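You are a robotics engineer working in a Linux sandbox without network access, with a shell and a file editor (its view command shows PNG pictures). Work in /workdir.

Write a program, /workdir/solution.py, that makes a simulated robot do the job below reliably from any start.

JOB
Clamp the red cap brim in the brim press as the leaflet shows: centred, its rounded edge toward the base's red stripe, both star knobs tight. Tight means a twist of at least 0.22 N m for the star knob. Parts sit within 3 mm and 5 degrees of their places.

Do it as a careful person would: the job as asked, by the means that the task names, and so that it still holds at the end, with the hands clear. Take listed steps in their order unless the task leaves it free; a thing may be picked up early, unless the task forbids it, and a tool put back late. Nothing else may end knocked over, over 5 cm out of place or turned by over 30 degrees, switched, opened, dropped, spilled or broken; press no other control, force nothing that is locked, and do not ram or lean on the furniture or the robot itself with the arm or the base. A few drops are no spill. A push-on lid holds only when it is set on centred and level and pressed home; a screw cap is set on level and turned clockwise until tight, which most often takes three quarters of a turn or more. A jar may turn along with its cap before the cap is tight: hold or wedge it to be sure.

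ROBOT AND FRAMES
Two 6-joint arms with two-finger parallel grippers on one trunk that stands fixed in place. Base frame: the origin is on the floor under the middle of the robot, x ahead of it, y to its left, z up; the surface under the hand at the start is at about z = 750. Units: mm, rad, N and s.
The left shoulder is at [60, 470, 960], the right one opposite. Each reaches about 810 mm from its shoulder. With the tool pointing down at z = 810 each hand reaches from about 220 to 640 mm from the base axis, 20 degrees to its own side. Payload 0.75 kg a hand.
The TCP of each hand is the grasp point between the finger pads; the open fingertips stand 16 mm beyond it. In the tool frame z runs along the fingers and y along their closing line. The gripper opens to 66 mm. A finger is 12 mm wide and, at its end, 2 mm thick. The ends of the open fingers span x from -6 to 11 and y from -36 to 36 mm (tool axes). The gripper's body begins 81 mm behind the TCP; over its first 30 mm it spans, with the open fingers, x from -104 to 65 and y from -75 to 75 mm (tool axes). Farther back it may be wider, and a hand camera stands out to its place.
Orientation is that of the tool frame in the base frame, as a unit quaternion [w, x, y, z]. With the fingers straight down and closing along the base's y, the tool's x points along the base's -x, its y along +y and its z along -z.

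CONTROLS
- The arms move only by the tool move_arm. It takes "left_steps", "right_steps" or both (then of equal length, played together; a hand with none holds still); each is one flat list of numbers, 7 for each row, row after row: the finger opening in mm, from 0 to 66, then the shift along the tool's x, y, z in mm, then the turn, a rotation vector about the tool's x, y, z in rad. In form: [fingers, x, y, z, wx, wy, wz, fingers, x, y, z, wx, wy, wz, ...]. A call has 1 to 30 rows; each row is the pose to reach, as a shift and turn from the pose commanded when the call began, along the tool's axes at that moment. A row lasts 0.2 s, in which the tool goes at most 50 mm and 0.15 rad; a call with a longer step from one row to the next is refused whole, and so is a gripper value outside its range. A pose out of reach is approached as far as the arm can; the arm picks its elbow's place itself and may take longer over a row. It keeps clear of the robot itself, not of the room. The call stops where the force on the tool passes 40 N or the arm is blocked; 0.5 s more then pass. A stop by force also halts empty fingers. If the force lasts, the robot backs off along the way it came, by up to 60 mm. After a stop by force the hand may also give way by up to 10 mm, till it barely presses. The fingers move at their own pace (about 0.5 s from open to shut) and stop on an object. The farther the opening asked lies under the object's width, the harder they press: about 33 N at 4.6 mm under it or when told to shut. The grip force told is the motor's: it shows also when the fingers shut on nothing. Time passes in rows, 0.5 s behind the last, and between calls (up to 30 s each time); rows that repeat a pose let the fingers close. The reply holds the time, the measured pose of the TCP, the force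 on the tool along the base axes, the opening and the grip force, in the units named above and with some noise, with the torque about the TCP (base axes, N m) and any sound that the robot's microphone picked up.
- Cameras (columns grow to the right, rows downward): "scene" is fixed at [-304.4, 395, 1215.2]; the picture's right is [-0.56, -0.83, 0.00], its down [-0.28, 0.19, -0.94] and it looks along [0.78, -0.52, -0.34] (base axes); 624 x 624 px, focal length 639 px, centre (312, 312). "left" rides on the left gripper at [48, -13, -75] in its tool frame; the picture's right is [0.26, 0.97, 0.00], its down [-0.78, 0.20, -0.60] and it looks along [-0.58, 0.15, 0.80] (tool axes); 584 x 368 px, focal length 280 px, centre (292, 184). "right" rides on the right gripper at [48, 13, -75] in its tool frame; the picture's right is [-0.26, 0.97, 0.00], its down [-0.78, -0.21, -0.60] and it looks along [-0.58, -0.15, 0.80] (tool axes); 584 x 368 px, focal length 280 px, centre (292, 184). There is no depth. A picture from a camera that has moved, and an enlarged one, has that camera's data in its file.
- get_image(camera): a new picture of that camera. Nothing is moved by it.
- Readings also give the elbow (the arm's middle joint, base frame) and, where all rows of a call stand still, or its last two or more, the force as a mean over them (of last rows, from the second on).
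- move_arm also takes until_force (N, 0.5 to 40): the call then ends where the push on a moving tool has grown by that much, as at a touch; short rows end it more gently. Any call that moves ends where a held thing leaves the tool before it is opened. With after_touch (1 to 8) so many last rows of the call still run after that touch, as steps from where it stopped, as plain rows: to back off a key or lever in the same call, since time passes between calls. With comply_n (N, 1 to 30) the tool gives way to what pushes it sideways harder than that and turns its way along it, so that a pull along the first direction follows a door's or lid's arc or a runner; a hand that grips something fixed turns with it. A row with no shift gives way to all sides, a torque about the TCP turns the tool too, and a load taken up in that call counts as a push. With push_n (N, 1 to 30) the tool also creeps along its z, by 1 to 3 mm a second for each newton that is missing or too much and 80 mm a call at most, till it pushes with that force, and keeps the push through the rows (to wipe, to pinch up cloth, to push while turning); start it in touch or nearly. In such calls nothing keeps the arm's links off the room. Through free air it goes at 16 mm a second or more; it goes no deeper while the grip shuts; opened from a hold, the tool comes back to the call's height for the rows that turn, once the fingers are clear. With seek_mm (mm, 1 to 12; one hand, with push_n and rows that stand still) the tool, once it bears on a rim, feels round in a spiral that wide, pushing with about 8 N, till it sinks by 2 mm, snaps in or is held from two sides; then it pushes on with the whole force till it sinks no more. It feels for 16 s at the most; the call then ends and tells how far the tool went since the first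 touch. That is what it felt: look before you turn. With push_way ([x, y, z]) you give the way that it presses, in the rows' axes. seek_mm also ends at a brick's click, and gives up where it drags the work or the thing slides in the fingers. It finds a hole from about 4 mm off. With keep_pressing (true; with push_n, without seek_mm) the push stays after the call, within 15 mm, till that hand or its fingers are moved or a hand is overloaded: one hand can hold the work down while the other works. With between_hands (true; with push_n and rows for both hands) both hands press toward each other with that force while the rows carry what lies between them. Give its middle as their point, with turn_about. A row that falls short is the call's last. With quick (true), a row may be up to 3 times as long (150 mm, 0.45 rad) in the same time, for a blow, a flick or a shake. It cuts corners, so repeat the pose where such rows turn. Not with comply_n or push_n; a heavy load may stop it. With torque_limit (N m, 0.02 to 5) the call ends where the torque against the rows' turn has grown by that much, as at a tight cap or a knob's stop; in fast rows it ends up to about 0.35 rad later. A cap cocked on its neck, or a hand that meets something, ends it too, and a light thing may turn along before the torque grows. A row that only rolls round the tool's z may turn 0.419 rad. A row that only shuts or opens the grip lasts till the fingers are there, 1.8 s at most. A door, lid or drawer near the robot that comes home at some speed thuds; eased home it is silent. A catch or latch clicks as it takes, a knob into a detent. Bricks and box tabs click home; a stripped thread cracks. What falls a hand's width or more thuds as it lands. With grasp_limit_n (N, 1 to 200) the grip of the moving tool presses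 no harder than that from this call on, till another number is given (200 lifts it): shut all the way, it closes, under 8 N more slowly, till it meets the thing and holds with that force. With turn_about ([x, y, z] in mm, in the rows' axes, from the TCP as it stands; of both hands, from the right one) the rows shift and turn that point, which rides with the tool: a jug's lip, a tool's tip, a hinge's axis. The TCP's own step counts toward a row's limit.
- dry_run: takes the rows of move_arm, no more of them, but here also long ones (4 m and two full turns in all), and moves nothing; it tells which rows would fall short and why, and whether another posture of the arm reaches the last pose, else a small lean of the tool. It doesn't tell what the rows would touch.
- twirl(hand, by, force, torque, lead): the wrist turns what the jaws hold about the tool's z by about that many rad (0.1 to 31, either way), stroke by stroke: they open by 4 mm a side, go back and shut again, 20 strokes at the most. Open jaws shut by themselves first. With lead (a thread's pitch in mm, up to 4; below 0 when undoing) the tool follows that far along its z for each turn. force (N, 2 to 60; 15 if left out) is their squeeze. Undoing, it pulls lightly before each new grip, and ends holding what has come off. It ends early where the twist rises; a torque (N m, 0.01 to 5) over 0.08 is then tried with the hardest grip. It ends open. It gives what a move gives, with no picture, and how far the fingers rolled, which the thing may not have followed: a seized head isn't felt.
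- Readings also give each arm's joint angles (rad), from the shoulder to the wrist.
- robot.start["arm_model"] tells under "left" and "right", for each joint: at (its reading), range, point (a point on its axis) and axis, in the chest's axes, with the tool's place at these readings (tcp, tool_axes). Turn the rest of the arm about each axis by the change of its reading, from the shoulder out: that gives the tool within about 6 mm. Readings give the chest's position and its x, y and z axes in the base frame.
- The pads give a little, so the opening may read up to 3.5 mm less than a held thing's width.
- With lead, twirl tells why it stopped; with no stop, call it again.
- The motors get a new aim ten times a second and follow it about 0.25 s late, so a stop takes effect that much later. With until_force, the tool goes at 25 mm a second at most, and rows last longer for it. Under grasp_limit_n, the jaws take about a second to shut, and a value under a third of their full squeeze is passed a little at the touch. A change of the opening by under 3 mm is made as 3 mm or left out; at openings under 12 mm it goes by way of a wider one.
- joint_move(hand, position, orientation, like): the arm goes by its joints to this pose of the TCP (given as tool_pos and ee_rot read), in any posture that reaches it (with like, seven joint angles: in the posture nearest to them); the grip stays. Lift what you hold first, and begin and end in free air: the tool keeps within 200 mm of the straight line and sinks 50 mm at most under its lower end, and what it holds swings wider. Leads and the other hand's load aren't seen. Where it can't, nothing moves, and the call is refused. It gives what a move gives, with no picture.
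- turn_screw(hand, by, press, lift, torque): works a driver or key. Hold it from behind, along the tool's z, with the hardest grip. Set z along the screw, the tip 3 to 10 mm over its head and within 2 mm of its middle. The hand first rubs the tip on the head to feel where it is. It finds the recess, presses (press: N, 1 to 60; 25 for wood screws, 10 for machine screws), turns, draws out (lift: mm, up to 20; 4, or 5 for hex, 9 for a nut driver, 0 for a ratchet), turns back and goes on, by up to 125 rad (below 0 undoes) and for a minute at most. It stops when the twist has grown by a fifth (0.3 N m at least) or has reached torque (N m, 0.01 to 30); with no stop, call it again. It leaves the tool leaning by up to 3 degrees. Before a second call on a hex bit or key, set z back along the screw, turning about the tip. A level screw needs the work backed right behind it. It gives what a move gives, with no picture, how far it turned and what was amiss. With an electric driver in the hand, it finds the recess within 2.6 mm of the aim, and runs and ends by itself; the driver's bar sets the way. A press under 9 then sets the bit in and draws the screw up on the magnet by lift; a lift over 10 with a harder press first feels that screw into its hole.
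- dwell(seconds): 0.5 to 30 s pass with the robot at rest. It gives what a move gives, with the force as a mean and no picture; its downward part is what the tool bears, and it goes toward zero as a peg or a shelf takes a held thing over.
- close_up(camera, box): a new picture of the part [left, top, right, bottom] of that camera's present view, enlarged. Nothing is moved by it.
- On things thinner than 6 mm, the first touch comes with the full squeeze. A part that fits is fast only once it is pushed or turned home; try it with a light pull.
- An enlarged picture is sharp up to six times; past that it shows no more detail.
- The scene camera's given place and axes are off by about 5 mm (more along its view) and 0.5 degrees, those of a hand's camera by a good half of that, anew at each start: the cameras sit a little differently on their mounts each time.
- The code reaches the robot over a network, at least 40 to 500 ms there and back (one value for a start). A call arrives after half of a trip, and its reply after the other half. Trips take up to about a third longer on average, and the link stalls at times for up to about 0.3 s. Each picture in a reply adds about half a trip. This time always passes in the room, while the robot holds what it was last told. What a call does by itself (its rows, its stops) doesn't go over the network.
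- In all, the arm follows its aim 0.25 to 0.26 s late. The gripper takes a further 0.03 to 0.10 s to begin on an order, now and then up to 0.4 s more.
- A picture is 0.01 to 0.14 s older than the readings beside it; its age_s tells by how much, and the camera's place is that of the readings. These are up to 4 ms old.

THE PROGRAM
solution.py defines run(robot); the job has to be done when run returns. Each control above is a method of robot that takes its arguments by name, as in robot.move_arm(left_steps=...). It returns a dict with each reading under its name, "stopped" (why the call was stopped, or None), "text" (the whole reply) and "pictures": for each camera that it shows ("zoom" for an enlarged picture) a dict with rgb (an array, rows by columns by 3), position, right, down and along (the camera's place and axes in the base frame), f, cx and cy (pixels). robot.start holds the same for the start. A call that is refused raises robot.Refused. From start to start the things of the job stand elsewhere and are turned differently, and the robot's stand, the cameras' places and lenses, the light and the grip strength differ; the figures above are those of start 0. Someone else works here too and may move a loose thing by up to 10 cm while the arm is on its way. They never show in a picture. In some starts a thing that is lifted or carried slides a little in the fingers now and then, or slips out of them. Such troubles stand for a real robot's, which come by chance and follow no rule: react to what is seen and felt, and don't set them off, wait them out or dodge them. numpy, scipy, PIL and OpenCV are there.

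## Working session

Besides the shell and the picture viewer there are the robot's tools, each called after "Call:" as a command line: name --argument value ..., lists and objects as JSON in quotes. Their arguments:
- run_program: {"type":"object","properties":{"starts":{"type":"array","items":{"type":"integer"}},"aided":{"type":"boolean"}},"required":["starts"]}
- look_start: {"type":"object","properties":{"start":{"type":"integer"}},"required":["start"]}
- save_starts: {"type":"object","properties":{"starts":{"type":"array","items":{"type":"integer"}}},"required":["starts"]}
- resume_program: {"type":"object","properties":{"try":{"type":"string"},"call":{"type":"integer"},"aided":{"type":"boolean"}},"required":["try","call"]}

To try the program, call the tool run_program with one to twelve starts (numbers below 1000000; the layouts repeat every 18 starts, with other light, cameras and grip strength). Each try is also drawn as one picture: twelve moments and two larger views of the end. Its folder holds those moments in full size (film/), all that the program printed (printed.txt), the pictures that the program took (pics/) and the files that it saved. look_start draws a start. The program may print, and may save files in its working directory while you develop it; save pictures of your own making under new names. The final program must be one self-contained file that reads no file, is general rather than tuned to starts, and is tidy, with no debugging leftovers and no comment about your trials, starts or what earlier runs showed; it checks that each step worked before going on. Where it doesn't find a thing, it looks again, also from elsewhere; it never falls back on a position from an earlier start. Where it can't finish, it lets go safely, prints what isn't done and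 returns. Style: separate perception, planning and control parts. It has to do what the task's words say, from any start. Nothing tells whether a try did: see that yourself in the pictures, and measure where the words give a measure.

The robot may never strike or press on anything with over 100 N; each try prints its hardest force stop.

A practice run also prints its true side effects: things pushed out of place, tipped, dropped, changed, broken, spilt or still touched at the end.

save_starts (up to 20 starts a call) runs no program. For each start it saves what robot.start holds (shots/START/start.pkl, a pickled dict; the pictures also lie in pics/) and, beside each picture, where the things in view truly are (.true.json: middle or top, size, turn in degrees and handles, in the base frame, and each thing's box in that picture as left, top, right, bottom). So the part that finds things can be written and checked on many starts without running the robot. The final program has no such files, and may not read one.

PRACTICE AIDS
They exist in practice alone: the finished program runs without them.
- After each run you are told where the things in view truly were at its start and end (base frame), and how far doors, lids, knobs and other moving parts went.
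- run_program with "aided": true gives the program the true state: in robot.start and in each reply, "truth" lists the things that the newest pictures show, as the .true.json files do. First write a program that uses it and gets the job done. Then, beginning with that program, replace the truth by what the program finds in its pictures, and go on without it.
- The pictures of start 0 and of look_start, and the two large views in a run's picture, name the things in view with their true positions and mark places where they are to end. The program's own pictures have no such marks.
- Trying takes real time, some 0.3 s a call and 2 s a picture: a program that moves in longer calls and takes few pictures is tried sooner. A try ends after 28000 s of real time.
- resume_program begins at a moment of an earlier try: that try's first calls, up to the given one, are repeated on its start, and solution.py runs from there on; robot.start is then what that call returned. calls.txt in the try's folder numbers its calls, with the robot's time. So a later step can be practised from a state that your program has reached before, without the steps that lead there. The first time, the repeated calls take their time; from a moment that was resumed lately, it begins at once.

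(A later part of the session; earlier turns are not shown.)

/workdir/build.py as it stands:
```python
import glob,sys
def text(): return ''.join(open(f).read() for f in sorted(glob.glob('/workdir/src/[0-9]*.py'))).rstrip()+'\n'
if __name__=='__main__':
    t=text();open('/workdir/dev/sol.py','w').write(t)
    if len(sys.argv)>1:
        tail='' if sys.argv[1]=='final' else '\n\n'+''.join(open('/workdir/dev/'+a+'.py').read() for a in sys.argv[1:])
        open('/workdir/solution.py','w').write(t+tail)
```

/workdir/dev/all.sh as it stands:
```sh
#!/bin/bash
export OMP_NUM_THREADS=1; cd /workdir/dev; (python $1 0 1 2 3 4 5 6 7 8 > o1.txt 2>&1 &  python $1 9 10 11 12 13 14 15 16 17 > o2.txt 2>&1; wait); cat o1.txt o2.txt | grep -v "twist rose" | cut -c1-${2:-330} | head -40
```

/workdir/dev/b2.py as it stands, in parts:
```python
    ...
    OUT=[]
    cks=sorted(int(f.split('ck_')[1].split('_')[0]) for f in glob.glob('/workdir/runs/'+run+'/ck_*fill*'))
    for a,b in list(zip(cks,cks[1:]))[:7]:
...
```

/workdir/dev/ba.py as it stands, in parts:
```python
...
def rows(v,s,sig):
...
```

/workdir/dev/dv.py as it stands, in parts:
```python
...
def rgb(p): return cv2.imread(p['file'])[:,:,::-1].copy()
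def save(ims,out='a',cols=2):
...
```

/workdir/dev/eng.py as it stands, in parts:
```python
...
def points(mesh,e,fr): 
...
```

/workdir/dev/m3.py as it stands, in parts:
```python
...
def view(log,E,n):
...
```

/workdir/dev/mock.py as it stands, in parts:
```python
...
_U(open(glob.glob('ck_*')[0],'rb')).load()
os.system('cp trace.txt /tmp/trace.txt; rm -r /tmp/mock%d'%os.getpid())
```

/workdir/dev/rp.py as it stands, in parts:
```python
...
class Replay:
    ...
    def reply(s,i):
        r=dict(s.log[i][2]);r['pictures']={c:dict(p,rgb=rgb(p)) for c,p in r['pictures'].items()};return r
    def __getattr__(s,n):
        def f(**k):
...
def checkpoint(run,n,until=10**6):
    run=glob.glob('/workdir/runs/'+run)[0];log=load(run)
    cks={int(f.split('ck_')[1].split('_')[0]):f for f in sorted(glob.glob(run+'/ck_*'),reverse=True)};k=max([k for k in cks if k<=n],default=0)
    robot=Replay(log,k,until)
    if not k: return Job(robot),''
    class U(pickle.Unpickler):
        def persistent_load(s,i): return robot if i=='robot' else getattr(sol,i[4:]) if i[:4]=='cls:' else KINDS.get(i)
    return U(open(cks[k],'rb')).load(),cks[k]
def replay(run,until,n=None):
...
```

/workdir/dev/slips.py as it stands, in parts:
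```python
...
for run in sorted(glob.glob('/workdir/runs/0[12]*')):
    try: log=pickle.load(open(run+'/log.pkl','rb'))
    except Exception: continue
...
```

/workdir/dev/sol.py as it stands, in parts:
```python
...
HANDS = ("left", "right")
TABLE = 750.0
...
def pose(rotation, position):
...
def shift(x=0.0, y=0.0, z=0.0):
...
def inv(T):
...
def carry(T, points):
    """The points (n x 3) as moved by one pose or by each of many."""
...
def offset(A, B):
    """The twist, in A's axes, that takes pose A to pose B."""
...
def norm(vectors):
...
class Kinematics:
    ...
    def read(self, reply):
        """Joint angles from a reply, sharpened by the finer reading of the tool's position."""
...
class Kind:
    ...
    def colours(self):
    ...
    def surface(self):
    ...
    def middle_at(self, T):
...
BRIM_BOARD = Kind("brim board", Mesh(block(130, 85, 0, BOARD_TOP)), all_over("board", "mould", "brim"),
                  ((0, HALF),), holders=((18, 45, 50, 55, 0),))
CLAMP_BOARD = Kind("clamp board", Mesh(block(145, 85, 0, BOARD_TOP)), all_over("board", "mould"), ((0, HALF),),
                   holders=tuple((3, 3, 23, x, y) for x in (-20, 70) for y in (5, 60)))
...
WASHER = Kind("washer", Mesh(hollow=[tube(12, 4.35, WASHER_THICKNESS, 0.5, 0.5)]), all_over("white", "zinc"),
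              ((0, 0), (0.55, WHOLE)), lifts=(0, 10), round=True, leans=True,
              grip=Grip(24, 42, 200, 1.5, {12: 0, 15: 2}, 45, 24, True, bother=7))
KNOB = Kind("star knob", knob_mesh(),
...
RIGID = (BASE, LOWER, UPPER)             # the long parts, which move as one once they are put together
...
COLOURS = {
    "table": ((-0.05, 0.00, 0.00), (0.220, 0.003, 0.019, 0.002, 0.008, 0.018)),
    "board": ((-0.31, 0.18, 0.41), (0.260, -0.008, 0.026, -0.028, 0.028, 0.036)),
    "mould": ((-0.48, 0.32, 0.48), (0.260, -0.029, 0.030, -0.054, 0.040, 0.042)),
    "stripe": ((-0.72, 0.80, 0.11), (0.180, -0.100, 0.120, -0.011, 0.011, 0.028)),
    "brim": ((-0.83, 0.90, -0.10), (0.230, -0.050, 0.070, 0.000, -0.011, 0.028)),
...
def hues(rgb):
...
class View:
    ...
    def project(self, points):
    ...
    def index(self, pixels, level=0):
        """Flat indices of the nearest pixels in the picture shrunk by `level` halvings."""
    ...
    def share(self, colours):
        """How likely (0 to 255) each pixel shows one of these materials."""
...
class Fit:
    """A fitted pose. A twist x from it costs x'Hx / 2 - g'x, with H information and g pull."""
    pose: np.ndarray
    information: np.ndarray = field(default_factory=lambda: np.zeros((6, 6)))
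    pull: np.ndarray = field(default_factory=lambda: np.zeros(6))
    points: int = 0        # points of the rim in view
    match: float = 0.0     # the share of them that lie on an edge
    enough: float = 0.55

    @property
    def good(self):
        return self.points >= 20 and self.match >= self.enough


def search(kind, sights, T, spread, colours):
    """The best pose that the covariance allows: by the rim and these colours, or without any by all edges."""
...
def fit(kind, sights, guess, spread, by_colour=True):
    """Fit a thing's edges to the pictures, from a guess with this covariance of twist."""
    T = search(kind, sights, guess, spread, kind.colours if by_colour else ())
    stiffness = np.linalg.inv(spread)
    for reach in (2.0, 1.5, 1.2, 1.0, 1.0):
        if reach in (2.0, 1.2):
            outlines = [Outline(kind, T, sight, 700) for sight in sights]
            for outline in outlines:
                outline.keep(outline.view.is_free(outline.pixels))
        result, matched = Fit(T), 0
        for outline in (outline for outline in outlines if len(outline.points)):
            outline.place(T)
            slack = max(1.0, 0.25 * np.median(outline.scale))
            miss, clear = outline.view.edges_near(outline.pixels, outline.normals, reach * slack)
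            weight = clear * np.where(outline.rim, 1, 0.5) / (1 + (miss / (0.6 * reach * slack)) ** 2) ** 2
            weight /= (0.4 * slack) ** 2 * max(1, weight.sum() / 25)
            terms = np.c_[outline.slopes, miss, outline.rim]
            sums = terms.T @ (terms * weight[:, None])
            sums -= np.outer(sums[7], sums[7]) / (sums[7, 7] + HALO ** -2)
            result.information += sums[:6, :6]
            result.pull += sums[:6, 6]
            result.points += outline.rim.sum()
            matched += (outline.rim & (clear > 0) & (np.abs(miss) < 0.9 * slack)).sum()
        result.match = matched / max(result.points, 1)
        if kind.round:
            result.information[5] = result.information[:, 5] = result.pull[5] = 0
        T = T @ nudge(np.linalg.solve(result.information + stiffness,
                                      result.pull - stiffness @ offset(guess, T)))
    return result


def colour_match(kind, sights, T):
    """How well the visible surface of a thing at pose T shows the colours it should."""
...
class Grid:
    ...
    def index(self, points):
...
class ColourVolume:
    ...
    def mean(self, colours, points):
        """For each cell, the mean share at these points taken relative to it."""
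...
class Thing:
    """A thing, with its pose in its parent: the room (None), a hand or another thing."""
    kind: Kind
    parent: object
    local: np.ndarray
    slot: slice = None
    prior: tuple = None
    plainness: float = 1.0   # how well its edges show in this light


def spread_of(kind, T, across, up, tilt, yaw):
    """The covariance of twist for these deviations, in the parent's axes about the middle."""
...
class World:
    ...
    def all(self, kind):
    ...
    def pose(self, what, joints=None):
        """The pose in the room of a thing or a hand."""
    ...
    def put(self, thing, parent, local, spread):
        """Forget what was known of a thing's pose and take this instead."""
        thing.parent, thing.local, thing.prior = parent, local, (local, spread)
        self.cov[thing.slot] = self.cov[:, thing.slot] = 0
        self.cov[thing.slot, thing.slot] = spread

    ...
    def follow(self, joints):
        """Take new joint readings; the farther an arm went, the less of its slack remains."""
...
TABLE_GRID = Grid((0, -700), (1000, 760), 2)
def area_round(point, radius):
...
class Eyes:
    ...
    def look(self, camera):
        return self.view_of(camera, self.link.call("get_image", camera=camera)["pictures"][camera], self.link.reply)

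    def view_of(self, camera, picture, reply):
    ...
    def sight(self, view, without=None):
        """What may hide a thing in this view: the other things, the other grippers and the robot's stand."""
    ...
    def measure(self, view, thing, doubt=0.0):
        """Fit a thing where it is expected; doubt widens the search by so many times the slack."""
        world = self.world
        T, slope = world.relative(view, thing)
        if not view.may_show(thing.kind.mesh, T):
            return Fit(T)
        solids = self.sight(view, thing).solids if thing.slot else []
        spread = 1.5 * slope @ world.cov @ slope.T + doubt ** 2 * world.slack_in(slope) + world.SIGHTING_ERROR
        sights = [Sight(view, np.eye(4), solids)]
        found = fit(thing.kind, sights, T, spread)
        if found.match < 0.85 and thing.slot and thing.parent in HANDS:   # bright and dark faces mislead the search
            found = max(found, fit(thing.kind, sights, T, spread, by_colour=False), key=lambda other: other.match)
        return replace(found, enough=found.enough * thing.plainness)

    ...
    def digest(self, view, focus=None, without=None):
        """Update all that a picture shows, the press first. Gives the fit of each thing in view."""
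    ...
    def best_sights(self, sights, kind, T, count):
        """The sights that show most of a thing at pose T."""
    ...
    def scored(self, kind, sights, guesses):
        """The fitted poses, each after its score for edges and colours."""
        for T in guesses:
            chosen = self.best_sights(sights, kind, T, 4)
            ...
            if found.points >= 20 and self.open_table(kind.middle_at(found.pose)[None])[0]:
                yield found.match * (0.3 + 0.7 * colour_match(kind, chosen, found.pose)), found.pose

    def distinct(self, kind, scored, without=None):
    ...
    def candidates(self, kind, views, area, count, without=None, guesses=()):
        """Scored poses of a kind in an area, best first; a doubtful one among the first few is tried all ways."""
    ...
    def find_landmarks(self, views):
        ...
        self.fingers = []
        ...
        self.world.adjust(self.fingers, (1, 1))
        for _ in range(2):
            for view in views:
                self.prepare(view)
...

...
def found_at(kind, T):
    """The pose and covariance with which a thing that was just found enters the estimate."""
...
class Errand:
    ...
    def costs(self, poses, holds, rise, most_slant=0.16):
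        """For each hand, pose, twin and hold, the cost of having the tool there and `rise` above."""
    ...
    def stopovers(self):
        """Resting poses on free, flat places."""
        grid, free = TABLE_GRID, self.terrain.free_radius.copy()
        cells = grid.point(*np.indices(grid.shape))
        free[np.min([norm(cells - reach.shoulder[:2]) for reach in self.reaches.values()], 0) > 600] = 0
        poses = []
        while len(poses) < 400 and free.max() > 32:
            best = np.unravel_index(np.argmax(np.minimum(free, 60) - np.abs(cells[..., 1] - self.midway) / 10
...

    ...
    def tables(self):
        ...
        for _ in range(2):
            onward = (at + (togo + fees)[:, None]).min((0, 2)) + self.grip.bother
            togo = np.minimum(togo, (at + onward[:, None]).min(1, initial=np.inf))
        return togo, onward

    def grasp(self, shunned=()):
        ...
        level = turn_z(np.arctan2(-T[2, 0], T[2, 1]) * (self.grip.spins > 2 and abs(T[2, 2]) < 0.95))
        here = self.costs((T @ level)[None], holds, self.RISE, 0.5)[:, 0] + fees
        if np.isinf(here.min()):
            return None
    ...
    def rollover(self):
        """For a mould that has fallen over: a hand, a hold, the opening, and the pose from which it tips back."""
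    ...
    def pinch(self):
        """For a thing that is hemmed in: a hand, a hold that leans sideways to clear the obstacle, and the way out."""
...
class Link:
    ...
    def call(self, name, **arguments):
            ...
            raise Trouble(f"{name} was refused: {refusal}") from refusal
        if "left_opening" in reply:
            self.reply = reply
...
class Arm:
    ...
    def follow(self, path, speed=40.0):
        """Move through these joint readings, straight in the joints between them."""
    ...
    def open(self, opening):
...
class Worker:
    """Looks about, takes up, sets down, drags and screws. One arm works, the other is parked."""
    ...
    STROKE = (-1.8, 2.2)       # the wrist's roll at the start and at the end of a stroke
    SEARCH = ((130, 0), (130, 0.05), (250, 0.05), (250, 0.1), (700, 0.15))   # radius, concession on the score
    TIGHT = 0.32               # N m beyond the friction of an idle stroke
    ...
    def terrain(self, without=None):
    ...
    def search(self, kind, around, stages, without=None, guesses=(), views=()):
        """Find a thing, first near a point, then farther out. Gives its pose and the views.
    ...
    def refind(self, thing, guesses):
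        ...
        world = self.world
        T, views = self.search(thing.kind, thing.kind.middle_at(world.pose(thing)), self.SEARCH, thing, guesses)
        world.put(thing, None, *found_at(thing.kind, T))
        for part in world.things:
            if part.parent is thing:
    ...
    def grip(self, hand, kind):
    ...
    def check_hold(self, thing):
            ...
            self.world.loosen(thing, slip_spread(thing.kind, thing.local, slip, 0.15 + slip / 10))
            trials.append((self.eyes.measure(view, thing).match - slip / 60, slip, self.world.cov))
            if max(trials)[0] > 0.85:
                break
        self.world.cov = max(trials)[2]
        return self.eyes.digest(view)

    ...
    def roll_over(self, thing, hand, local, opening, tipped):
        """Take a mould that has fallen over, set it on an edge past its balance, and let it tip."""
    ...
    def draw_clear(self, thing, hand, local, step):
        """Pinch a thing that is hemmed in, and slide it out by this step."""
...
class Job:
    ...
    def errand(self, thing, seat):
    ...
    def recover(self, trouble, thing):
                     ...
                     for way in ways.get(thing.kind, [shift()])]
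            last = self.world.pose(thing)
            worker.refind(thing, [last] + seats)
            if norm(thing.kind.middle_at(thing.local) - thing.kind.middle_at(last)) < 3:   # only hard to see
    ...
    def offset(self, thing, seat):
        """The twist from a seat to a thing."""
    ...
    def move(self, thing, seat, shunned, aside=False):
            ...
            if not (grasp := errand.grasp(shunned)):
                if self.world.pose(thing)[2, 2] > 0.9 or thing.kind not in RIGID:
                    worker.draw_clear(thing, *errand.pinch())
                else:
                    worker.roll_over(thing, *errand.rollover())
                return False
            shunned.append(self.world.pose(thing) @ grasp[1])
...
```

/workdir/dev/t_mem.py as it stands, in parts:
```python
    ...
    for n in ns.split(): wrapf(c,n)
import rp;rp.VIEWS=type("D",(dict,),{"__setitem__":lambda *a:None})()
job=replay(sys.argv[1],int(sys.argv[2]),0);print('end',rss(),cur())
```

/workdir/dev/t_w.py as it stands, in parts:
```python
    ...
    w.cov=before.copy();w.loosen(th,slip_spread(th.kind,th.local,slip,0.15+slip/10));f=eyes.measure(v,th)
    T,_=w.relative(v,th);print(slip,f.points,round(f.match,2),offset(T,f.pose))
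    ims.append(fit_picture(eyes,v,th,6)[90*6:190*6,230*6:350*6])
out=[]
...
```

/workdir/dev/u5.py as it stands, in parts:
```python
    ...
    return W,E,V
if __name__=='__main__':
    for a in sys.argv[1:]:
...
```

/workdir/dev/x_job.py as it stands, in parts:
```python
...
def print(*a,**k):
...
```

View /workdir/v/a.png

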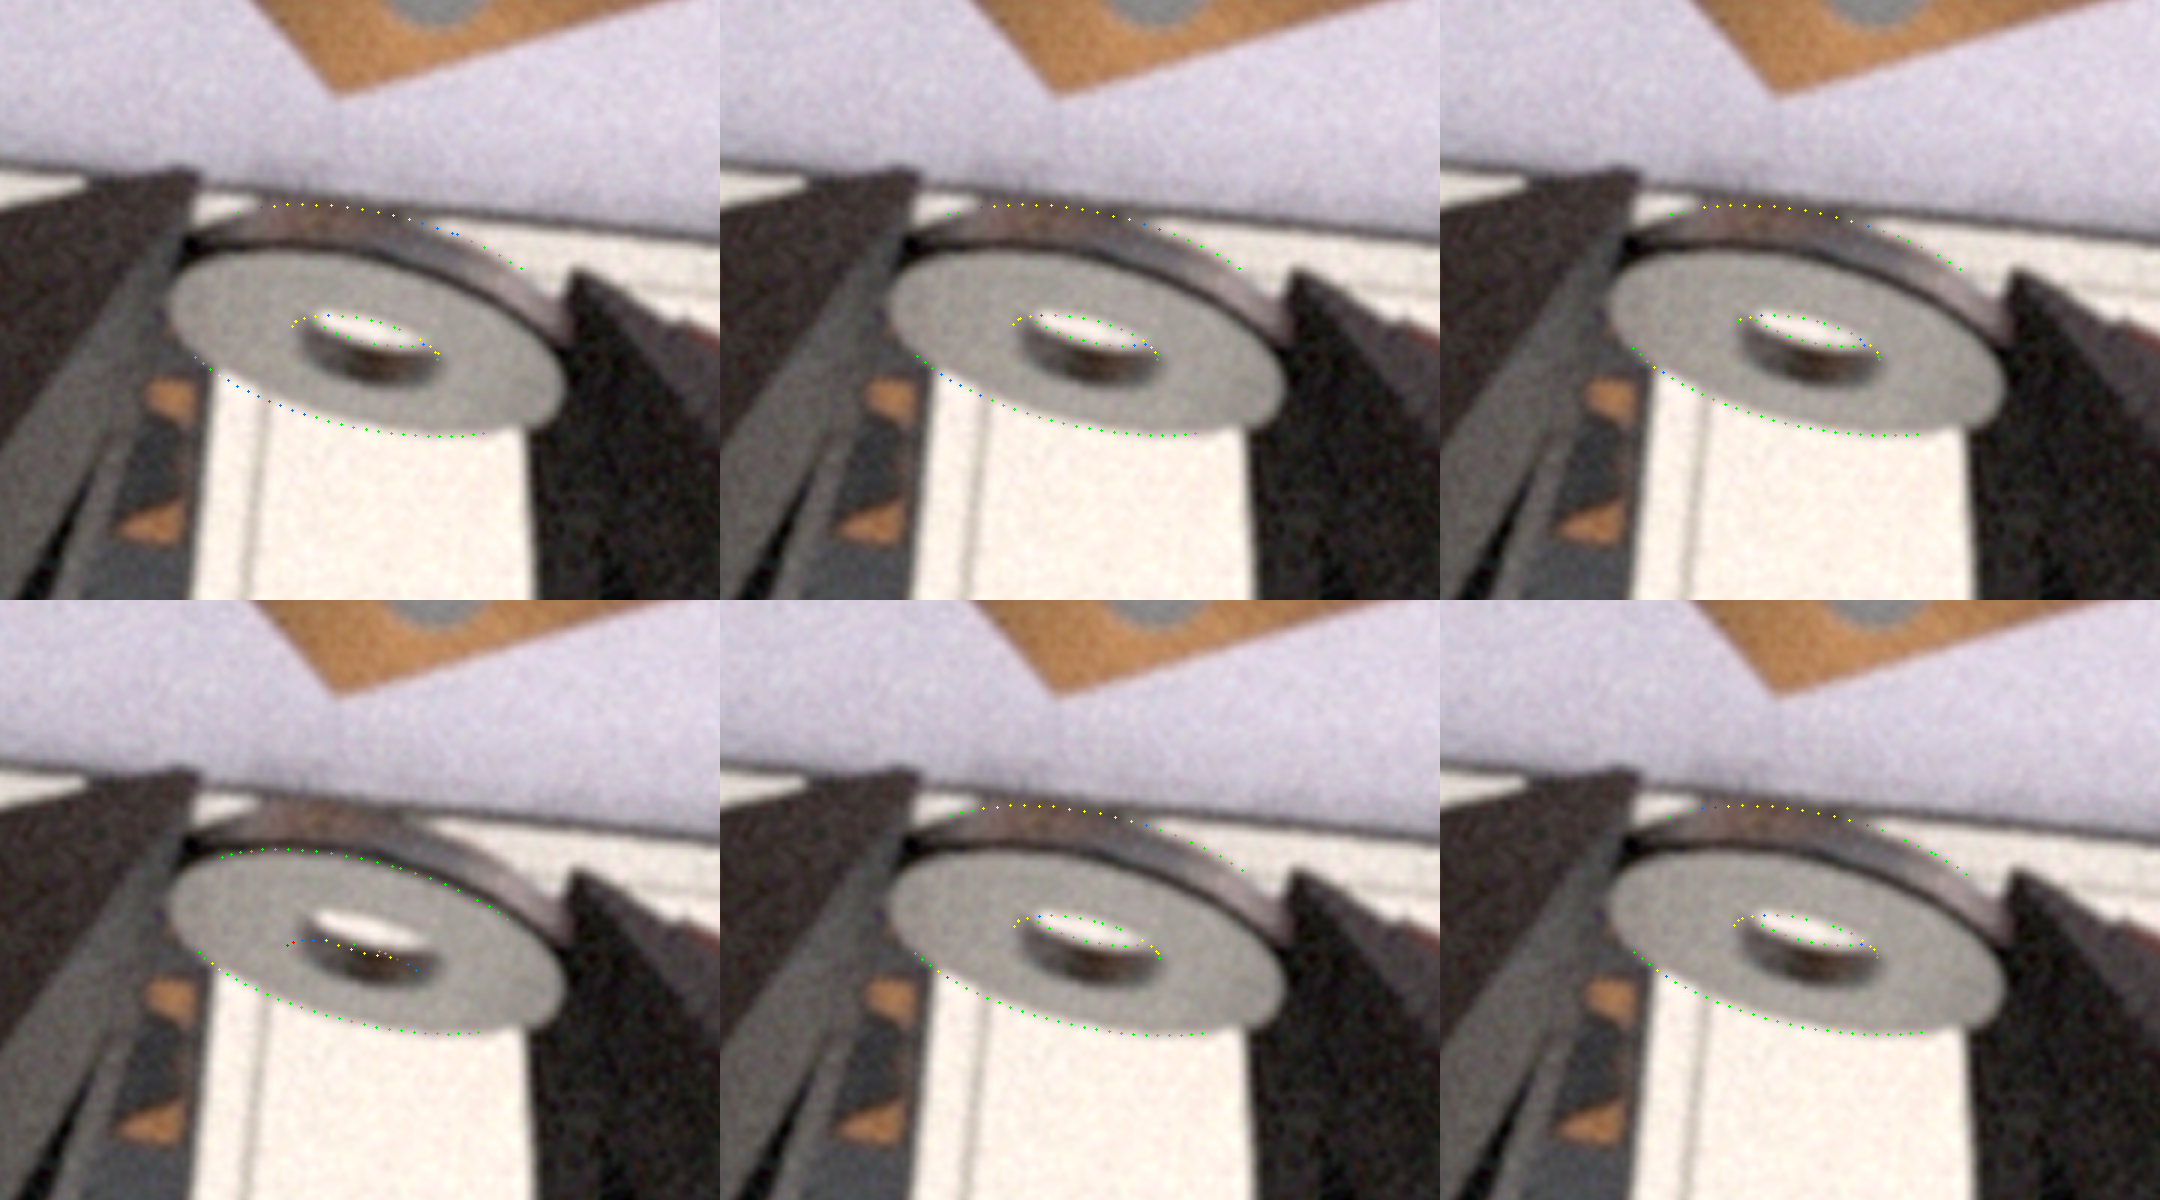

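```bash
cd /workdir && cat > /tmp/e4.py <<'EOF'
import sys,re
sys.path.insert(0,'/workdir/dev'); from ed import *
sub('30','''    enough: float = 0.55

''','''    detail: float = 0.0    # that share among the points of the inner edges
    enough: float = 0.55

    @property
    def merit(self):
        """For choosing between fits of one thing in one picture."""
        return self.match + 0.5 * self.detail

''')
sub('30','result, matched = Fit(T), 0','result, counts = Fit(T), np.zeros(4)')
sub('30','''            result.points += outline.rim.sum()
            matched += (outline.rim & (clear > 0) & (np.abs(miss) < 0.9 * slack)).sum()
        result.match = matched / max(result.points, 1)
''','''            on_edge = (clear > 0) & (np.abs(miss) < 0.9 * slack)
            counts += np.sum([outline.rim, ~outline.rim, outline.rim & on_edge, ~outline.rim & on_edge], 1)
        result.points, (result.match, result.detail) = counts[0], counts[2:] / np.maximum(counts[:2], 1)
''')
sub('40','key=lambda other: other.match)','key=lambda other: other.merit)')
sub('65','''            trials.append((self.eyes.measure(view, thing).match - slip / 60, slip, self.world.cov))
            if max(trials)[0] > 0.85:
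                break
        self.world.cov = max(trials)[2]
''','''            found = self.eyes.measure(view, thing)
            trials.append((found.merit - slip / 50, slip, self.world.cov))
            if found.match - slip / 60 > 0.85:
                break
        self.world.cov = max(trials)[2]
''')
EOF
python /tmp/e4.py && python build.py && cd dev && sed -i 's/print(slip,f.points,round(f.match,2)/print(slip,f.points,round(f.match,2),round(f.detail,2)/' t_w.py && OMP_NUM_THREADS=1 python t_w.py 2>&1 | grep -v faint | tail -12 | head -4
cat > t_hold.py <<'EOF'
"""held fits in replays: new code against the trace"""
from rp import *
import re,io,contextlib
import rp;rp.VIEWS=type("D",(dict,),{"__setitem__":lambda *a:None})()
ch=Worker.check_hold;rows=[]
def c(s,t):
    l0=t.local;out=ch(s,t);f=out.get(t)
    if f: rows.append((s.link.robot.i,t.kind.name,f.match,f.detail,offset(l0,t.local)))
    return out
Worker.check_hold=c
for run in sys.argv[1:]:
  for d in sorted(glob.glob('/workdir/runs/'+run)):
    if not os.path.exists(d+'/log.pkl'): continue
    name=d.split('/')[-1];T=open(d+'/trace.txt').read()
    cks=sorted(int(f.split('ck_')[1].split('_')[0]) for f in glob.glob(d+'/ck_*fill*'))
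    res=[]
    for a,b in zip(cks,cks[1:]+[cks[-1]+30] if cks else []):
        rows.clear()
        with contextlib.redirect_stdout(io.StringIO()):
            try: replay(name,min(b+1,a+60),a)
            except Exception as e: res.append('ERR%d %s'%(a,e))
        for n,k,m,de,o in rows:
            old=re.search(r'see \w+ %d (.*)'%n,T);old=[x[4:] for x in old.group(1).split() if x[:4]==k[:4]] if old else ''
            if m<.8 or norm(o[:3])>5: res.append('%d:%s %d/%d(%s) d%.1f,%.0f°'%(n,k[:4],100*m,100*de,','.join(old),norm(o[:3]),np.degrees(norm(o[3:]))))
    print(name,*res,sep=' | ',flush=True)
EOF
(OMP_NUM_THREADS=1 timeout 560 python t_hold.py '030*' '028_start11[1345]' > o1.txt 2>&1 & OMP_NUM_THREADS=1 timeout 560 python t_hold.py '027*' '028_start12*' > o2.txt 2>&1; wait); cat o1.txt o2.txt | cut -c1-700
```

```text
0.3 76.0 0.57 0.59 [-0.04 -0.05 -0.1  -0.01 -0.12 -0.  ]
1.5 76.0 0.63 0.61 [-0.57 -0.12 -0.47 -0.02 -0.12 -0.  ]
4.5 76.0 0.72 0.59 [-0.99 -0.33 -0.75 -0.03 -0.13 -0.  ]
10 77.0 0.73 0.62 [-1.61 -0.44 -1.15 -0.04 -0.12 -0.  ]
030_start200 | 149:slee 52/50(52) d0.1,0° | 231:wash 69/61(68) d0.7,7° | 234:wash 73/56(49) d9.0,7°
030_start205 | 172:slee 69/84(69) d0.3,0° | 174:slee 66/81(67) d1.0,2° | 238:wash 69/82(74,67) d1.2,2° | 253:wash 62/73(68) d0.6,2° | 259:wash 77/60(80) d1.5,15° | 262:wash 75/63(72) d0.3,0° | 265:wash 78/66(78) d0.1,1° | 271:wash 78/71(81) d0.2,2° | 279:wash 77/71(78) d0.1,0° | 392:star 75/79(74) d1.8,1° | 394:star 76/72(76) d0.2,0°
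030_start208 | 218:slee 69/44(88,65) d0.9,2° | 276:wash 67/84(63,85) d0.7,1° | 291:wash 77/85(71) d0.2,1° | 293:wash 61/65(63) d0.1,0° | 310:wash 77/71(83) d0.4,1°
030_start209 | 157:slee 76/62(76) d0.3,1° | 232:wash 75/63(72) d1.3,1° | 366:star 75/51(83) d1.5,4°
028_start111 | 122:slee 78/55(79) d0.5,0° | 124:slee 68/63(70,91) d0.3,0° | 126:slee 72/64(73,100) d1.1,1° | 140:slee 78/62(78) d0.7,1° | 201:wash 77/59(79) d0.5,1°
028_start113 | 175:slee 76/71(85) d1.2,2° | 257:wash 68/66(67) d2.3,1° | 262:wash 56/51(59) d1.8,10° | 264:wash 77/67(80) d1.0,3°
028_start114 | 156:slee 69/66(69) d0.2,0° | 170:slee 71/55(66) d1.2,1° | 174:slee 77/59(76) d0.5,0° | 218:wash 73/74(76) d1.0,1° | 233:wash 69/76(66) d0.3,0°
028_start115
027_start100 | 113:lowe 79/0(78,79) d0.2,0° | 146:slee 73/65(73) d0.4,0° | 160:slee 57/64(58) d0.8,1° | 162:slee 69/50(100,69) d0.4,0° | 223:wash 76/67(69,93) d1.2,0° | 238:wash 72/73(73) d0.6,1° | 240:wash 47/50(50) d0.0,0°
027_start102 | 104:brim 93/0(93) d6.8,1° | 196:wash 61/65(61,95) d1.0,1° | 324:star 79/60(79) d0.6,2°
027_start105 | 140:slee 77/75(77) d0.1,0°
027_start91 | 229:wash 79/73(82) d0.4,2° | 244:wash 77/79(78) d0.7,2°
027_start92 | 226:wash 65/88(68) d1.1,1° | 228:wash 78/66(78) d0.7,2°
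027_start93 | 122:lowe 78/0(80,78) d0.4,0° | 203:slee 78/74(80) d0.2,0°
027_start98 | 162:slee 54/65(57) d1.2,1° | 164:slee 76/49(75) d0.7,1° | 178:slee 74/56(74) d1.4,0° | 256:wash 70/53(70) d0.4,3° | 271:wash 71/58(77) d0.2,1° | 284:star 73/53(65) d1.7,1° | 286:star 67/62(61,82) d0.2,1°
028_start122 | 259:wash 78/73(78,85) d1.0,2° | 263:wash 57/59(88) d0.2,0° | 274:wash 72/59(73) d1.3,1° | 276:wash 77/66(78) d0.3,0°
028_start123 | 253:wash 71/81(71) d0.5,0°
```

```bash
cd /workdir && sed -i 's/result.points, (result.match, result.detail) = counts\[0\], counts\[2:\] \/ np.maximum(counts\[:2\], 1)/result.points, (result.match, result.detail) = counts[0], counts[2:] \/ np.maximum(counts[:2], 1)/; s/result, counts = Fit(T), np.zeros(4)/result, counts = Fit(T), np.zeros(4, int)/' src/30_vision.py && python build.py && for d in runs/02[0-9]* runs/030*; do [ -f $d/trace.txt ] && awk -v r=$(basename $d) '/REFIND (washer|sleeve|star)/{f=1;s=s" | "$1" "$4} /cand (washer|sleeve|star)/{if(f){x=$0;sub(/.*cand [a-z ]*/,"",x);gsub(/, /,",",x);split(x,a," ");s=s" "a[1]}} END{if(s)print r,s}' $d/trace.txt; done | cut -c1-420
grep -h "TAKE" runs/02[6-9]*/trace.txt | wc -l
```

```text
021_start60  | [225 washer 38@[278,28,838] 37@[278,28,840] 38@[277,29,841] 40@[277,29,841] | [269 washer 41@[276,28,837] 49@[277,28,839] 32@[277,28,839] 32@[277,29,841] | [325 washer 20@[409,-208,765] 29@[279,29,766] 22@[189,177,749] 21@[192,-378,751] | [360 washer 21@[190,67,750] 18@[190,-57,748] 19@[190,-57,749] 18@[192,-510,749] | [395 washer 23@[410,-209,765] 36@[279,28,766] 22@[192,175,751] 21@[191,-373,749] | [
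023_start61  | [279 washer 21@[235,-51,746] 29@[234,-124,752] 19@[317,152,833] 19@[234,-64,752] 20@[177,-78,753] 20@[357,-44,755] 17@[182,-76,753] 15@[179,-77,758] 18@[359,-45,751] 17@[231,-506,748] | [348 washer 22@[235,-145,750] 23@[234,20,747] 19@[236,8,748] 21@[301,152,841] 19@[301,152,839] 16@[175,-105,754] 17@[234,-288,751] 23@[233,-287,748] 26@[236,556,752] 22@[752,-391,751] | [416 washer 21@[234,-145,749] 22@
024_start67  | [184 washer 76@[358,-153,759]
026_start74  | [394 star 80@[263,-34,854]
027_start100  | [264 washer 56@[280,-53,752] 58@[280,-53,752] 52@[280,-53,752] 52@[280,-53,752] 51@[280,-54,751] 53@[280,-53,752] 55@[279,-53,751] 53@[280,-53,752] 53@[280,-53,752]
027_start105  | [155 sleeve 79@[466,-29,760]
027_start98  | [147 sleeve 79@[599,-153,759]
028_start123  | [280 star 94@[241,-27,764]
030_start200  | [254 washer 82@[633,314,758] | [265 washer 55@[589,447,750] 41@[589,447,751] 44@[588,447,751] 43@[588,447,750] 45@[588,447,752] 45@[588,447,751] 46@[588,447,752] 39@[588,446,752] 40@[588,447,752] 40@[588,447,751] | [333 washer 56@[590,447,749] 41@[589,447,750] 43@[589,447,751] 42@[588,447,750] 63@[446,-226,765] | [363 washer 22@[575,-191,763] 61@[306,14,843] 44@[478,122,844] 50@[301,12,837] 65@[289,0,
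209
```

```bash
cd /workdir/dev && cat > fnd.py <<'EOF'
from rp import *
import io,contextlib
def scene(run,a,b,kind,n=None):
    """job just before call a, and the views of calls a..b digested without the lost thing"""
    with contextlib.redirect_stdout(io.StringIO()): job=replay(run,a,n)
    log=job.worker.link.robot.log;eyes=job.eyes;seat=next(s for s in job.seats if not s.done);th=seat.thing
    if th.parent in HANDS: job.world.put(th,None,shift(0,0,0),np.eye(6))
    views=[];last=None
    for i,e in enumerate(log):
        r=e[2]
        if 'left_opening' in r:
            last=r
            if a<=i<=b: job.world.follow({h:m.read(r) for h,m in job.world.arms.items()})
        if a<=i<=b and e[0]=='get_image':
            p=list(r['pictures'].values())[0];v=eyes.view_of(e[1]['camera'],dict(p,rgb=rgb(p)),last);v.n=i;eyes.digest(v,without=th);views.append(v)
    return job,th,views
def features(eyes,kind,views,T,th):
    S=eyes.best_sights([eyes.sight(v,th) for v in views],kind,T,4)
    f=fit(kind,S,T,spread_of(kind,T,1,1,.02,.02))
    each=[fit(kind,[s],f.pose,spread_of(kind,T,1.5,.5,.02,.02)) for s in S]
    return '%s tilt%2.0f pts%3d m%.2f d%.2f col%.2f | '%(kind.middle_at(T).round(),np.degrees(np.arccos(abs(T[2,2]))),f.points,f.match,f.detail,colour_match(kind,S,f.pose))+' '.join('%d:%d/%d/%d'%(s.view.n,e.points,100*e.match,100*e.detail) for s,e in zip(S,each))
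CASES=[('030_start200',255,260,(586,442),None),('030_start200',255,275,(586,442),None),('030_start200',255,308,(586,442),None),('030_start200',255,359,(450,-200),None),('030_start200',255,393,(300,0),None),('027_start100',265,272,(280,-53),None),('027_start100',265,300,(280,-53),None)]
if __name__=='__main__':
  for run,a,b,at,n in CASES[int(sys.argv[1])::2]:
    job,th,views=scene(run,a,b,WASHER,n)
    if b>350: views=[v for v in views if v.n>(333 if b<360 else 363)]
    print(run,a,b)
    for sc,T in job.eyes.candidates(WASHER,views,area_round(np.array(at,float),200),1,th)[:3]: print('  %.2f'%sc,features(job.eyes,WASHER,views,T,th))
EOF
(OMP_NUM_THREADS=1 python fnd.py 0 > o1.txt 2>&1 & OMP_NUM_THREADS=1 python fnd.py 1 > o2.txt 2>&1; wait); cat o1.txt o2.txt | cut -c1-200; grep -n "close_up" /workdir/runs/00*/calls.txt | head -3
```

```text
030_start200 255 260
  0.78 [452. 576. 754.] tilt 9 pts 42 m0.74 d0.41 col0.98 | 258:38/78/43
  0.19 [731. 322. 758.] tilt48 pts 54 m0.31 d0.37 col0.40 | 258:29/20/2 256:21/52/68
  0.13 [599. 578. 753.] tilt10 pts 66 m0.11 d0.08 col0.92 | 256:41/0/0 260:26/34/16
030_start200 255 308
  0.13 [456. 568. 755.] tilt30 pts179 m0.07 d0.07 col0.76 | 308:46/8/2 306:48/4/11 288:44/4/0 292:41/12/10
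  0.08 [710. 578. 755.] tilt31 pts124 m0.08 d0.03 col0.91 | 288:36/13/1 263:34/11/6 256:30/3/2 308:27/0/0
  0.07 [472. 520. 762.] tilt35 pts201 m0.07 d0.10 col0.88 | 256:54/5/12 308:50/16/23 306:51/3/13 288:48/4/11
030_start200 255 393
  0.49 [479. 122. 769.] tilt39 pts 10 m0.60 d0.54 col0.45 | 378:6/50/47 384:5/100/85
  0.40 [302.  27. 839.] tilt40 pts 59 m0.34 d0.20 col0.73 | 372:27/44/15 378:17/41/36 393:15/13/14
  0.24 [281.  16. 769.] tilt 7 pts 44 m0.30 d0.34 col0.46 | 389:10/30/0 372:9/11/0 378:6/50/66 393:17/64/57
027_start100 265 300
  0.63 [492. 141. 767.] tilt35 pts 18 m0.89 d0.56 col0.80 | 285:8/75/72 287:11/100/50
  0.49 [280. -53. 752.] tilt 7 pts189 m0.58 d0.52 col0.83 | 273:51/45/34 275:49/79/57 268:47/55/70 279:45/42/50
  0.14 [334.  42. 767.] tilt35 pts 69 m0.45 d0.30 col0.03 | 275:24/62/35 279:23/56/27 266:24/41/24
030_start200 255 275
  0.49 [454. 573. 752.] tilt 9 pts 69 m0.52 d0.23 col0.98 | 258:41/75/38 265:29/20/0
  0.11 [454. 554. 752.] tilt 5 pts 86 m0.12 d0.18 col0.94 | 258:41/19/29 265:32/9/18 263:15/20/15
  0.09 [599. 579. 756.] tilt33 pts138 m0.09 d0.07 col0.93 | 256:42/0/0 263:37/18/13 269:30/6/4 260:29/6/21
030_start200 255 359
  0.60 [ 504. -217.  767.] tilt33 pts 23 m0.39 d0.71 col0.62 | 357:23/56/68
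  0.55 [ 557. -210.  769.] tilt33 pts 25 m0.40 d0.74 col0.71 | 357:26/53/70
  0.47 [ 460. -215.  770.] tilt32 pts 25 m0.48 d0.68 col0.59 | 357:24/54/68
027_start100 265 272
  0.58 [280. -53. 751.] tilt17 pts109 m0.62 d0.59 col0.84 | 268:45/77/71 266:43/51/57 271:20/60/41
  0.09 [360.   2. 777.] tilt28 pts 53 m0.26 d0.14 col0.02 | 268:27/22/6 271:25/36/21
  0.09 [254.  87. 760.] tilt50 pts 85 m0.20 d0.15 col0.29 | 271:30/30/22 268:30/20/10 266:24/16/11
/workdir/runs/002_start0/calls.txt:1:1 0.1 s close_up
/workdir/runs/002_start0/calls.txt:2:2 0.5 s close_up
/workdir/runs/002_start0/calls.txt:3:3 0.9 s close_up
```

```bash
cd /workdir/dev && cat > t_crop.py <<'EOF'
from fnd import *
ims=[]
for run,a,b,at in (('030_start200',247,308,(588,446,751)),('027_start100',265,300,(280,-53,751))):
    job,th,views=scene(run,a,b,WASHER,None if a>250 else 218)
    T=shift(*at);k=0
    for s in job.eyes.best_sights([job.eyes.sight(v,th) for v in views],WASHER,T,6):
        v=s.view;p=v.project(carry(inv(s.camera),np.array([at],float)))[0]
        c=cv2.getRectSubPix(v.rgb,(64,64),tuple(map(float,p)));c=cv2.resize((255*(c/np.quantile(v.rgb,.98)).clip(0,1)**.8).astype('uint8'),None,fx=4,fy=4,interpolation=cv2.INTER_CUBIC)
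        cv2.putText(c,str(v.n),(4,16),0,.55,(255,255,0));ims.append(c);k+=1
        ring=carry(T,np.array([(8*np.cos(a),8*np.sin(a),2) for a in np.arange(12)*.52]));i=v.index(v.project(carry(inv(s.camera),ring)))
        print(v.n,(hues(v.rgb).reshape(-1,3)[i]-v.table).mean(0),{n:int(v.share((n,)).ravel()[i].mean()) for n in COLOURS if v.share((n,)).ravel()[i].mean()>15})
    ims+=[0*c]*(6-k)
save(ims,'a',6)
EOF
OMP_NUM_THREADS=1 python t_crop.py 2>&1 | tail -14
```

```text
254 [-0.04 -0.05  0.01] {'table': 119, 'steel': 32, 'white': 57, 'zinc': 41}
271 [-0.27 -0.05  0.06] {'steel': 39, 'white': 15, 'zinc': 187}
288 [-0.11 -0.05  0.04] {'table': 45, 'steel': 30, 'white': 54, 'zinc': 120}
263 [-0.26 -0.04  0.07] {'steel': 19, 'zinc': 219}
258 [-0.35 -0.05  0.06] {'table': 22, 'steel': 56, 'zinc': 164}
275 [ 0.02 -0.06  0.02] {'table': 63, 'steel': 16, 'white': 105, 'zinc': 65}
273 [-0.37 -0.03  0.08] {'zinc': 232}
275 [-0.25 -0.03  0.09] {'zinc': 235}
268 [-0.   -0.02  0.08] {'white': 45, 'zinc': 203}
279 [-0.23 -0.02  0.08] {'zinc': 227}
266 [-0.25 -0.03  0.09] {'zinc': 236}
282 [ 0.1  -0.02  0.09] {'white': 96, 'zinc': 155}
```

View /workdir/v/a.png

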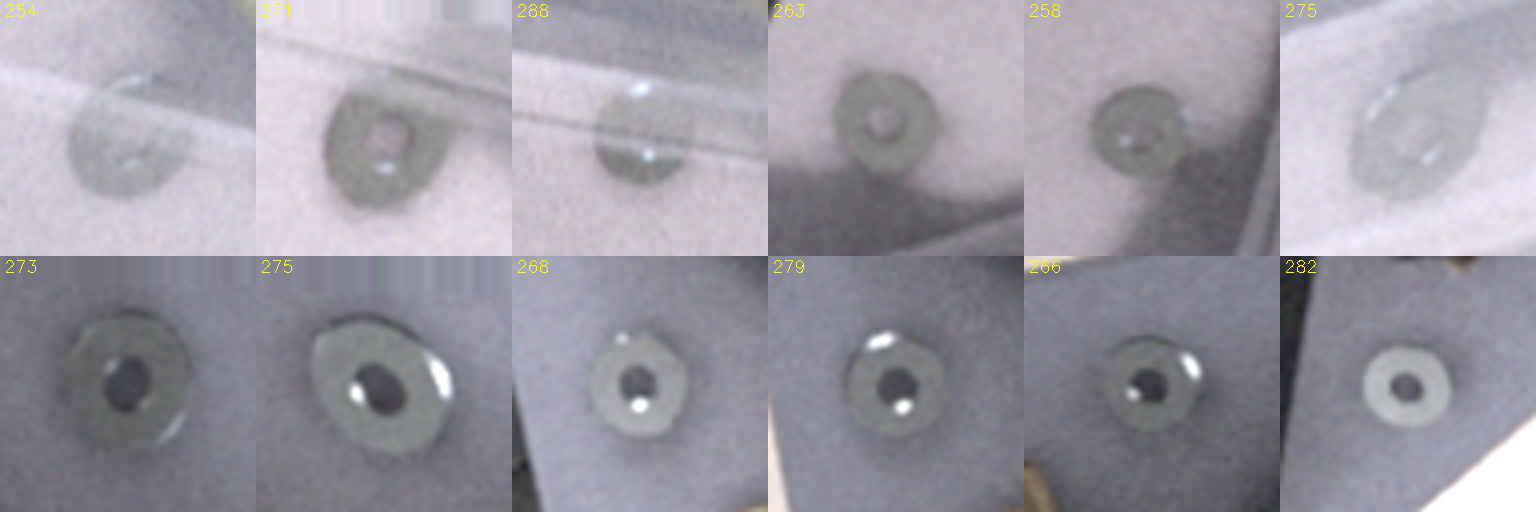

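```bash
cd /workdir && cat > /tmp/e5.py <<'EOF'
import sys,re
sys.path.insert(0,'/workdir/dev'); from ed import *
sub('40','''        """The fitted poses, each after its score for edges and colours."""''','''        """The fitted poses, each after its score for edges and colours; a glimpse of a few points counts less."""''')
sub('40','''                yield found.match * (0.3 + 0.7 * colour_match(kind, chosen, found.pose)), found.pose
''','''                weight = np.sqrt(min(found.points / 80, 1))
                yield weight * found.match * (0.3 + 0.7 * colour_match(kind, chosen, found.pose)), found.pose
''')
sub('25','lifts=(0, 10), round=True, leans=True,\n','lifts=(0, 10), round=True, leans=True, sure_score=0.6,\n')
sub('35','''    plainness: float = 1.0   # how well its edges show in this light
''','''    plainness: float = 1.0   # how well its edges show in this light
    lost_at: object = None   # where it was lost, until a touch confirms that it has been found
''')
sub('35','thing.parent, thing.local, thing.prior = parent, local, (local, spread)','thing.parent, thing.local, thing.prior, thing.lost_at = parent, local, (local, spread), None')
sub('65','''        T, views = self.search(thing.kind, thing.kind.middle_at(world.pose(thing)), self.SEARCH, thing, guesses)
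        world.put(thing, None, *found_at(thing.kind, T))
''','''        around = thing.kind.middle_at(world.pose(thing)) if thing.lost_at is None else thing.lost_at
        T, views = self.search(thing.kind, around, self.SEARCH, thing, guesses)
        world.put(thing, None, *found_at(thing.kind, T))
        thing.lost_at = around
''')
sub('65','(250, 0.1), (700, 0.15))','(250, 0.1), (700, 0.18))')
sub('50','''        """Resting poses on free, flat places."""
''','''        """Resting poses on free, flat places. Beyond the boards, clear things could stand unseen."""
''')
sub('50','''        poses = []
        while len(poses) < 400''','''        sides = [self.world.all(board)[0].local[1, 3] for board in (BRIM_BOARD, CLAMP_BOARD)]
        free[(cells[..., 1] < min(sides) - 70) | (cells[..., 1] > max(sides) + 70)] = 0
        poses = []
        while len(poses) < 400''')
sub('50','''            onward = (at + (togo + fees)[:, None]).min((0, 2)) + self.grip.bother
''','''            onward = (at + (togo + fees)[:, None]).min((0, 2)) + bother
''')
sub('50','''        for _ in range(2):
            onward''','''        bother = self.grip.bother + 2 * (self.kind is WASHER) * (self.stopovers[:, 2, 3] < TABLE + 4)   # grey on grey
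        for _ in range(2):
            onward''')
sub('50','''        here = self.costs((T @ level)[None], holds, self.RISE, 0.5)[:, 0] + fees
''','''        points = carry(T, self.kind.surface[0])
        sunk = np.clip(self.terrain.heights[TABLE_GRID.index(points)].min() - points[:, 2].min(), 0, 5)
        here = self.costs((shift(z=sunk) @ T @ level)[None], holds, self.RISE, 0.5)[:, 0] + fees
''')
sub('70','''                if self.world.pose(thing)[2, 2] > 0.9 or thing.kind not in RIGID:
                    worker.draw_clear(thing, *errand.pinch())
                else:
                    worker.roll_over(thing, *errand.rollover())
''','''                if thing.kind in RIGID and self.world.pose(thing)[2, 2] < 0.9:
                    worker.roll_over(thing, *errand.rollover())
                else:
                    worker.draw_clear(thing, *errand.pinch())
''')
sub('70','''            last = self.world.pose(thing)
''','''            last = self.world.pose(thing)
''')
EOF
python /tmp/e5.py && python build.py && cd dev && (OMP_NUM_THREADS=1 python fnd.py 0 > o1.txt 2>&1 & OMP_NUM_THREADS=1 python fnd.py 1 > o2.txt 2>&1; wait); cat o1.txt o2.txt | cut -c1-70; cd ..;  timeout 400 dev/all.sh mock.py 200; ls dev/*.py | tr '\n' ' '
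```

```text
030_start200 255 260
  0.54 [452. 576. 755.] tilt 9 pts 38 m0.76 d0.43 col0.98 | 258:38/76/
  0.15 [731. 322. 758.] tilt48 pts 54 m0.31 d0.37 col0.40 | 258:29/20/
  0.12 [599. 578. 753.] tilt10 pts 66 m0.11 d0.08 col0.92 | 256:41/0/0
030_start200 255 308
  0.13 [456. 568. 755.] tilt30 pts179 m0.07 d0.07 col0.76 | 308:46/8/2
  0.08 [710. 578. 755.] tilt31 pts124 m0.08 d0.03 col0.91 | 288:36/13/
  0.07 [472. 520. 762.] tilt35 pts201 m0.07 d0.10 col0.88 | 256:54/5/1
030_start200 255 393
  0.32 [479. 123. 770.] tilt31 pts 41 m0.68 d0.59 col0.49 | 378:7/57/3
  0.28 [302.  27. 839.] tilt40 pts 59 m0.34 d0.20 col0.73 | 372:27/44/
  0.16 [281.  16. 769.] tilt 7 pts 44 m0.30 d0.34 col0.46 | 389:10/30/
027_start100 265 300
  0.53 [280. -53. 752.] tilt 8 pts190 m0.55 d0.52 col0.82 | 273:50/44/
  0.45 [491. 142. 770.] tilt37 pts 46 m0.57 d0.60 col0.82 | 297:16/75/
  0.13 [334.  42. 767.] tilt35 pts 69 m0.45 d0.30 col0.03 | 275:24/62/
030_start200 255 275
  0.46 [454. 573. 752.] tilt 9 pts 69 m0.52 d0.23 col0.98 | 258:41/75/
  0.11 [454. 554. 752.] tilt 5 pts 86 m0.12 d0.18 col0.94 | 258:41/19/
  0.09 [599. 579. 756.] tilt33 pts138 m0.09 d0.07 col0.93 | 256:42/0/0
030_start200 255 359
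  0.33 [ 501. -212.  770.] tilt22 pts 25 m0.24 d0.68 col0.57 | 357:27/
  0.30 [ 557. -210.  769.] tilt33 pts 25 m0.40 d0.74 col0.71 | 357:26/
  0.27 [ 460. -215.  770.] tilt32 pts 25 m0.48 d0.68 col0.59 | 357:24/
027_start100 265 272
  0.58 [280. -53. 751.] tilt17 pts109 m0.62 d0.59 col0.84 | 268:45/77/
  0.09 [254.  87. 760.] tilt50 pts 85 m0.20 d0.15 col0.29 | 271:30/30/
  0.08 [360.   2. 777.] tilt28 pts 53 m0.26 d0.14 col0.02 | 268:27/22/
0 Dr lowL7 briL7 sleR0 sleR0 uppR0 wasR0 wasR0 knoR0 T0.3 knoR0 T0.3 | 119 calls 67 pics 255s cpu 11s
1 Dr Dr lowL7 briL15 sleR7 sleR44 uppR0 wasR0 wasR0 knoR0 T0.3 knoR0 T0.3 | 127 calls 69 pics 284s cpu 12s
2 Dl Dl lowL7 briL0 sleR29 sleR0 uppR7 wasR29 wasR0 knoR7* knoL0 T0.3 knoR0 T0.3 | 138 calls 74 pics 299s cpu 15s
3 Dl Dl lowL0 briL0 sleR7 sleL30 uppR22 wasR0 wasL15 knoR0 T0.2 knoR25* knoL29* knoL0 T0.2 | 157 calls 79 pics 384s cpu 17s
4 Dl Dl lowL7 briL0 sleR14 sleL22 uppR7 wasR0 wasL15 knoR0 T0.2 knoR0* knoL14* knoL0 T0.2 | 150 calls 79 pics 343s cpu 19s
5 Dr Dl Dl lowL0 briL0 sleR0 sleR0 uppR0 wasR0 wasR0 knoR0 T0.1 knoR0 T0.4 | 134 calls 71 pics 288s cpu 13s
6 Dr lowL7 briL7 sleR0 sleR7 uppR0 wasR0 wasR7 knoR0 T0.2 knoR45* knoR0 T0.1 | 129 calls 72 pics 279s cpu 14s
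7 Dl Dl Dl lowL0 briL0 sleR0 sleR29 uppR14 wasR7 wasR22 knoR0 T0.4 knoR52* knoR10* knoR22* knoL0 T0.4 | 164 calls 86 pics 375s cpu 23s
8 Dr Dr Dr lowL14 briL15 sleR0 sleR45 uppR0 wasR0 wasR7 knoR0 T0.2 knoR45* knoR10* knoR22* knoR0 T0.4 | 161 calls 86 pics 362s cpu 25s
9 Dl lowL0 briL0 sleR0 sleR7 uppR0 wasR0 wasR0 knoR0 T0.3 knoR0 T0.3 | 119 calls 67 pics 258s cpu 11s
10 Dl Dl Dl lowL0 briL0 sleR0 sleR52* sleL0 uppR22 wasR0 wasL29 knoR0 T0.2 knoL29* knoL0 T0.3 | 158 calls 81 pics 358s cpu 22s
11 incomplete
12 Dl Dl lowL0 briL0 sleR0 sleR30 uppR7 wasR0 wasR22 knoR0 T0.1 knoR7* knoL0 T0.2 | 140 calls 74 pics 321s cpu 14s
13 Dl lowL0 briL0 sleR0 sleR0 uppR0 wasR0 wasR0 knoR0 T0.2 knoR0 T0.4 | 119 calls 67 pics 263s cpu 10s
14 Dl Dr lowL0 briL0 sleR0 sleR30 uppR7 wasR0 wasR29 knoR0 T0.3 knoR25* knoR22* knoL0 T0.2 | 147 calls 79 pics 334s cpu 18s
15 Dl Dl lowL0 briL0 sleR29 sleR45 uppL14 wasR29 wasR0 knoR7* knoL0 T0.2 knoR0 T0.4 | 150 calls 76 pics 363s cpu 21s
16 Dl Dl lowL0 briL0 sleR0 sleR22 uppR7 wasR0 wasR14 knoR0 T0.2 knoR7* knoL0 T0.1 | 139 calls 74 pics 313s cpu 21s
17 lowL0 briL0 sleR0* sleL0 sleR0 uppR22 wasL29 wasR0 knoL0 T0.2 knoR0 T0.2 | 130 calls 70 pics 304s cpu 20s
dev/an1.py dev/b1.py dev/b10.py dev/b11.py dev/b2.py dev/b3.py dev/b4.py dev/b5.py dev/b6.py dev/b7.py dev/b8.py dev/b9.py dev/ba.py dev/bias.py dev/bias2.py dev/br.py dev/br2.py dev/dbg.py dev/div.py dev/dv.py dev/e1.py dev/e2.py dev/ed.py dev/edge.py dev/eng.py dev/f1.py dev/f2.py dev/f3.py dev/f4.py dev/f5.py dev/fnd.py dev/kin.py dev/km.py dev/log.py dev/m1.py dev/m2.py dev/m3.py dev/m4.py dev/m5.py dev/m6.py dev/mkck.py dev/mock.py dev/ob.py dev/raw.py dev/rep.py dev/rp.py dev/shapes.py dev/slips.py dev/sol.py dev/t1.py dev/t2.py dev/t3.py dev/t4.py dev/t5.py dev/t6.py dev/t7.py dev/t_crop.py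 dev/t_hold.py dev/t_mem.py dev/t_roll.py dev/t_w.py dev/tru.py dev/u1.py dev/u10.py dev/u11.py dev/u2.py dev/u3.py dev/u4.py dev/u5.py dev/u6.py dev/u7.py dev/u8.py dev/u9.py dev/unused.py dev/w1.py dev/w2.py dev/w3.py dev/w4.py dev/x_fine.py dev/x_ins.py dev/x_job.py dev/x_ramp.py dev/x_survey.py 
```

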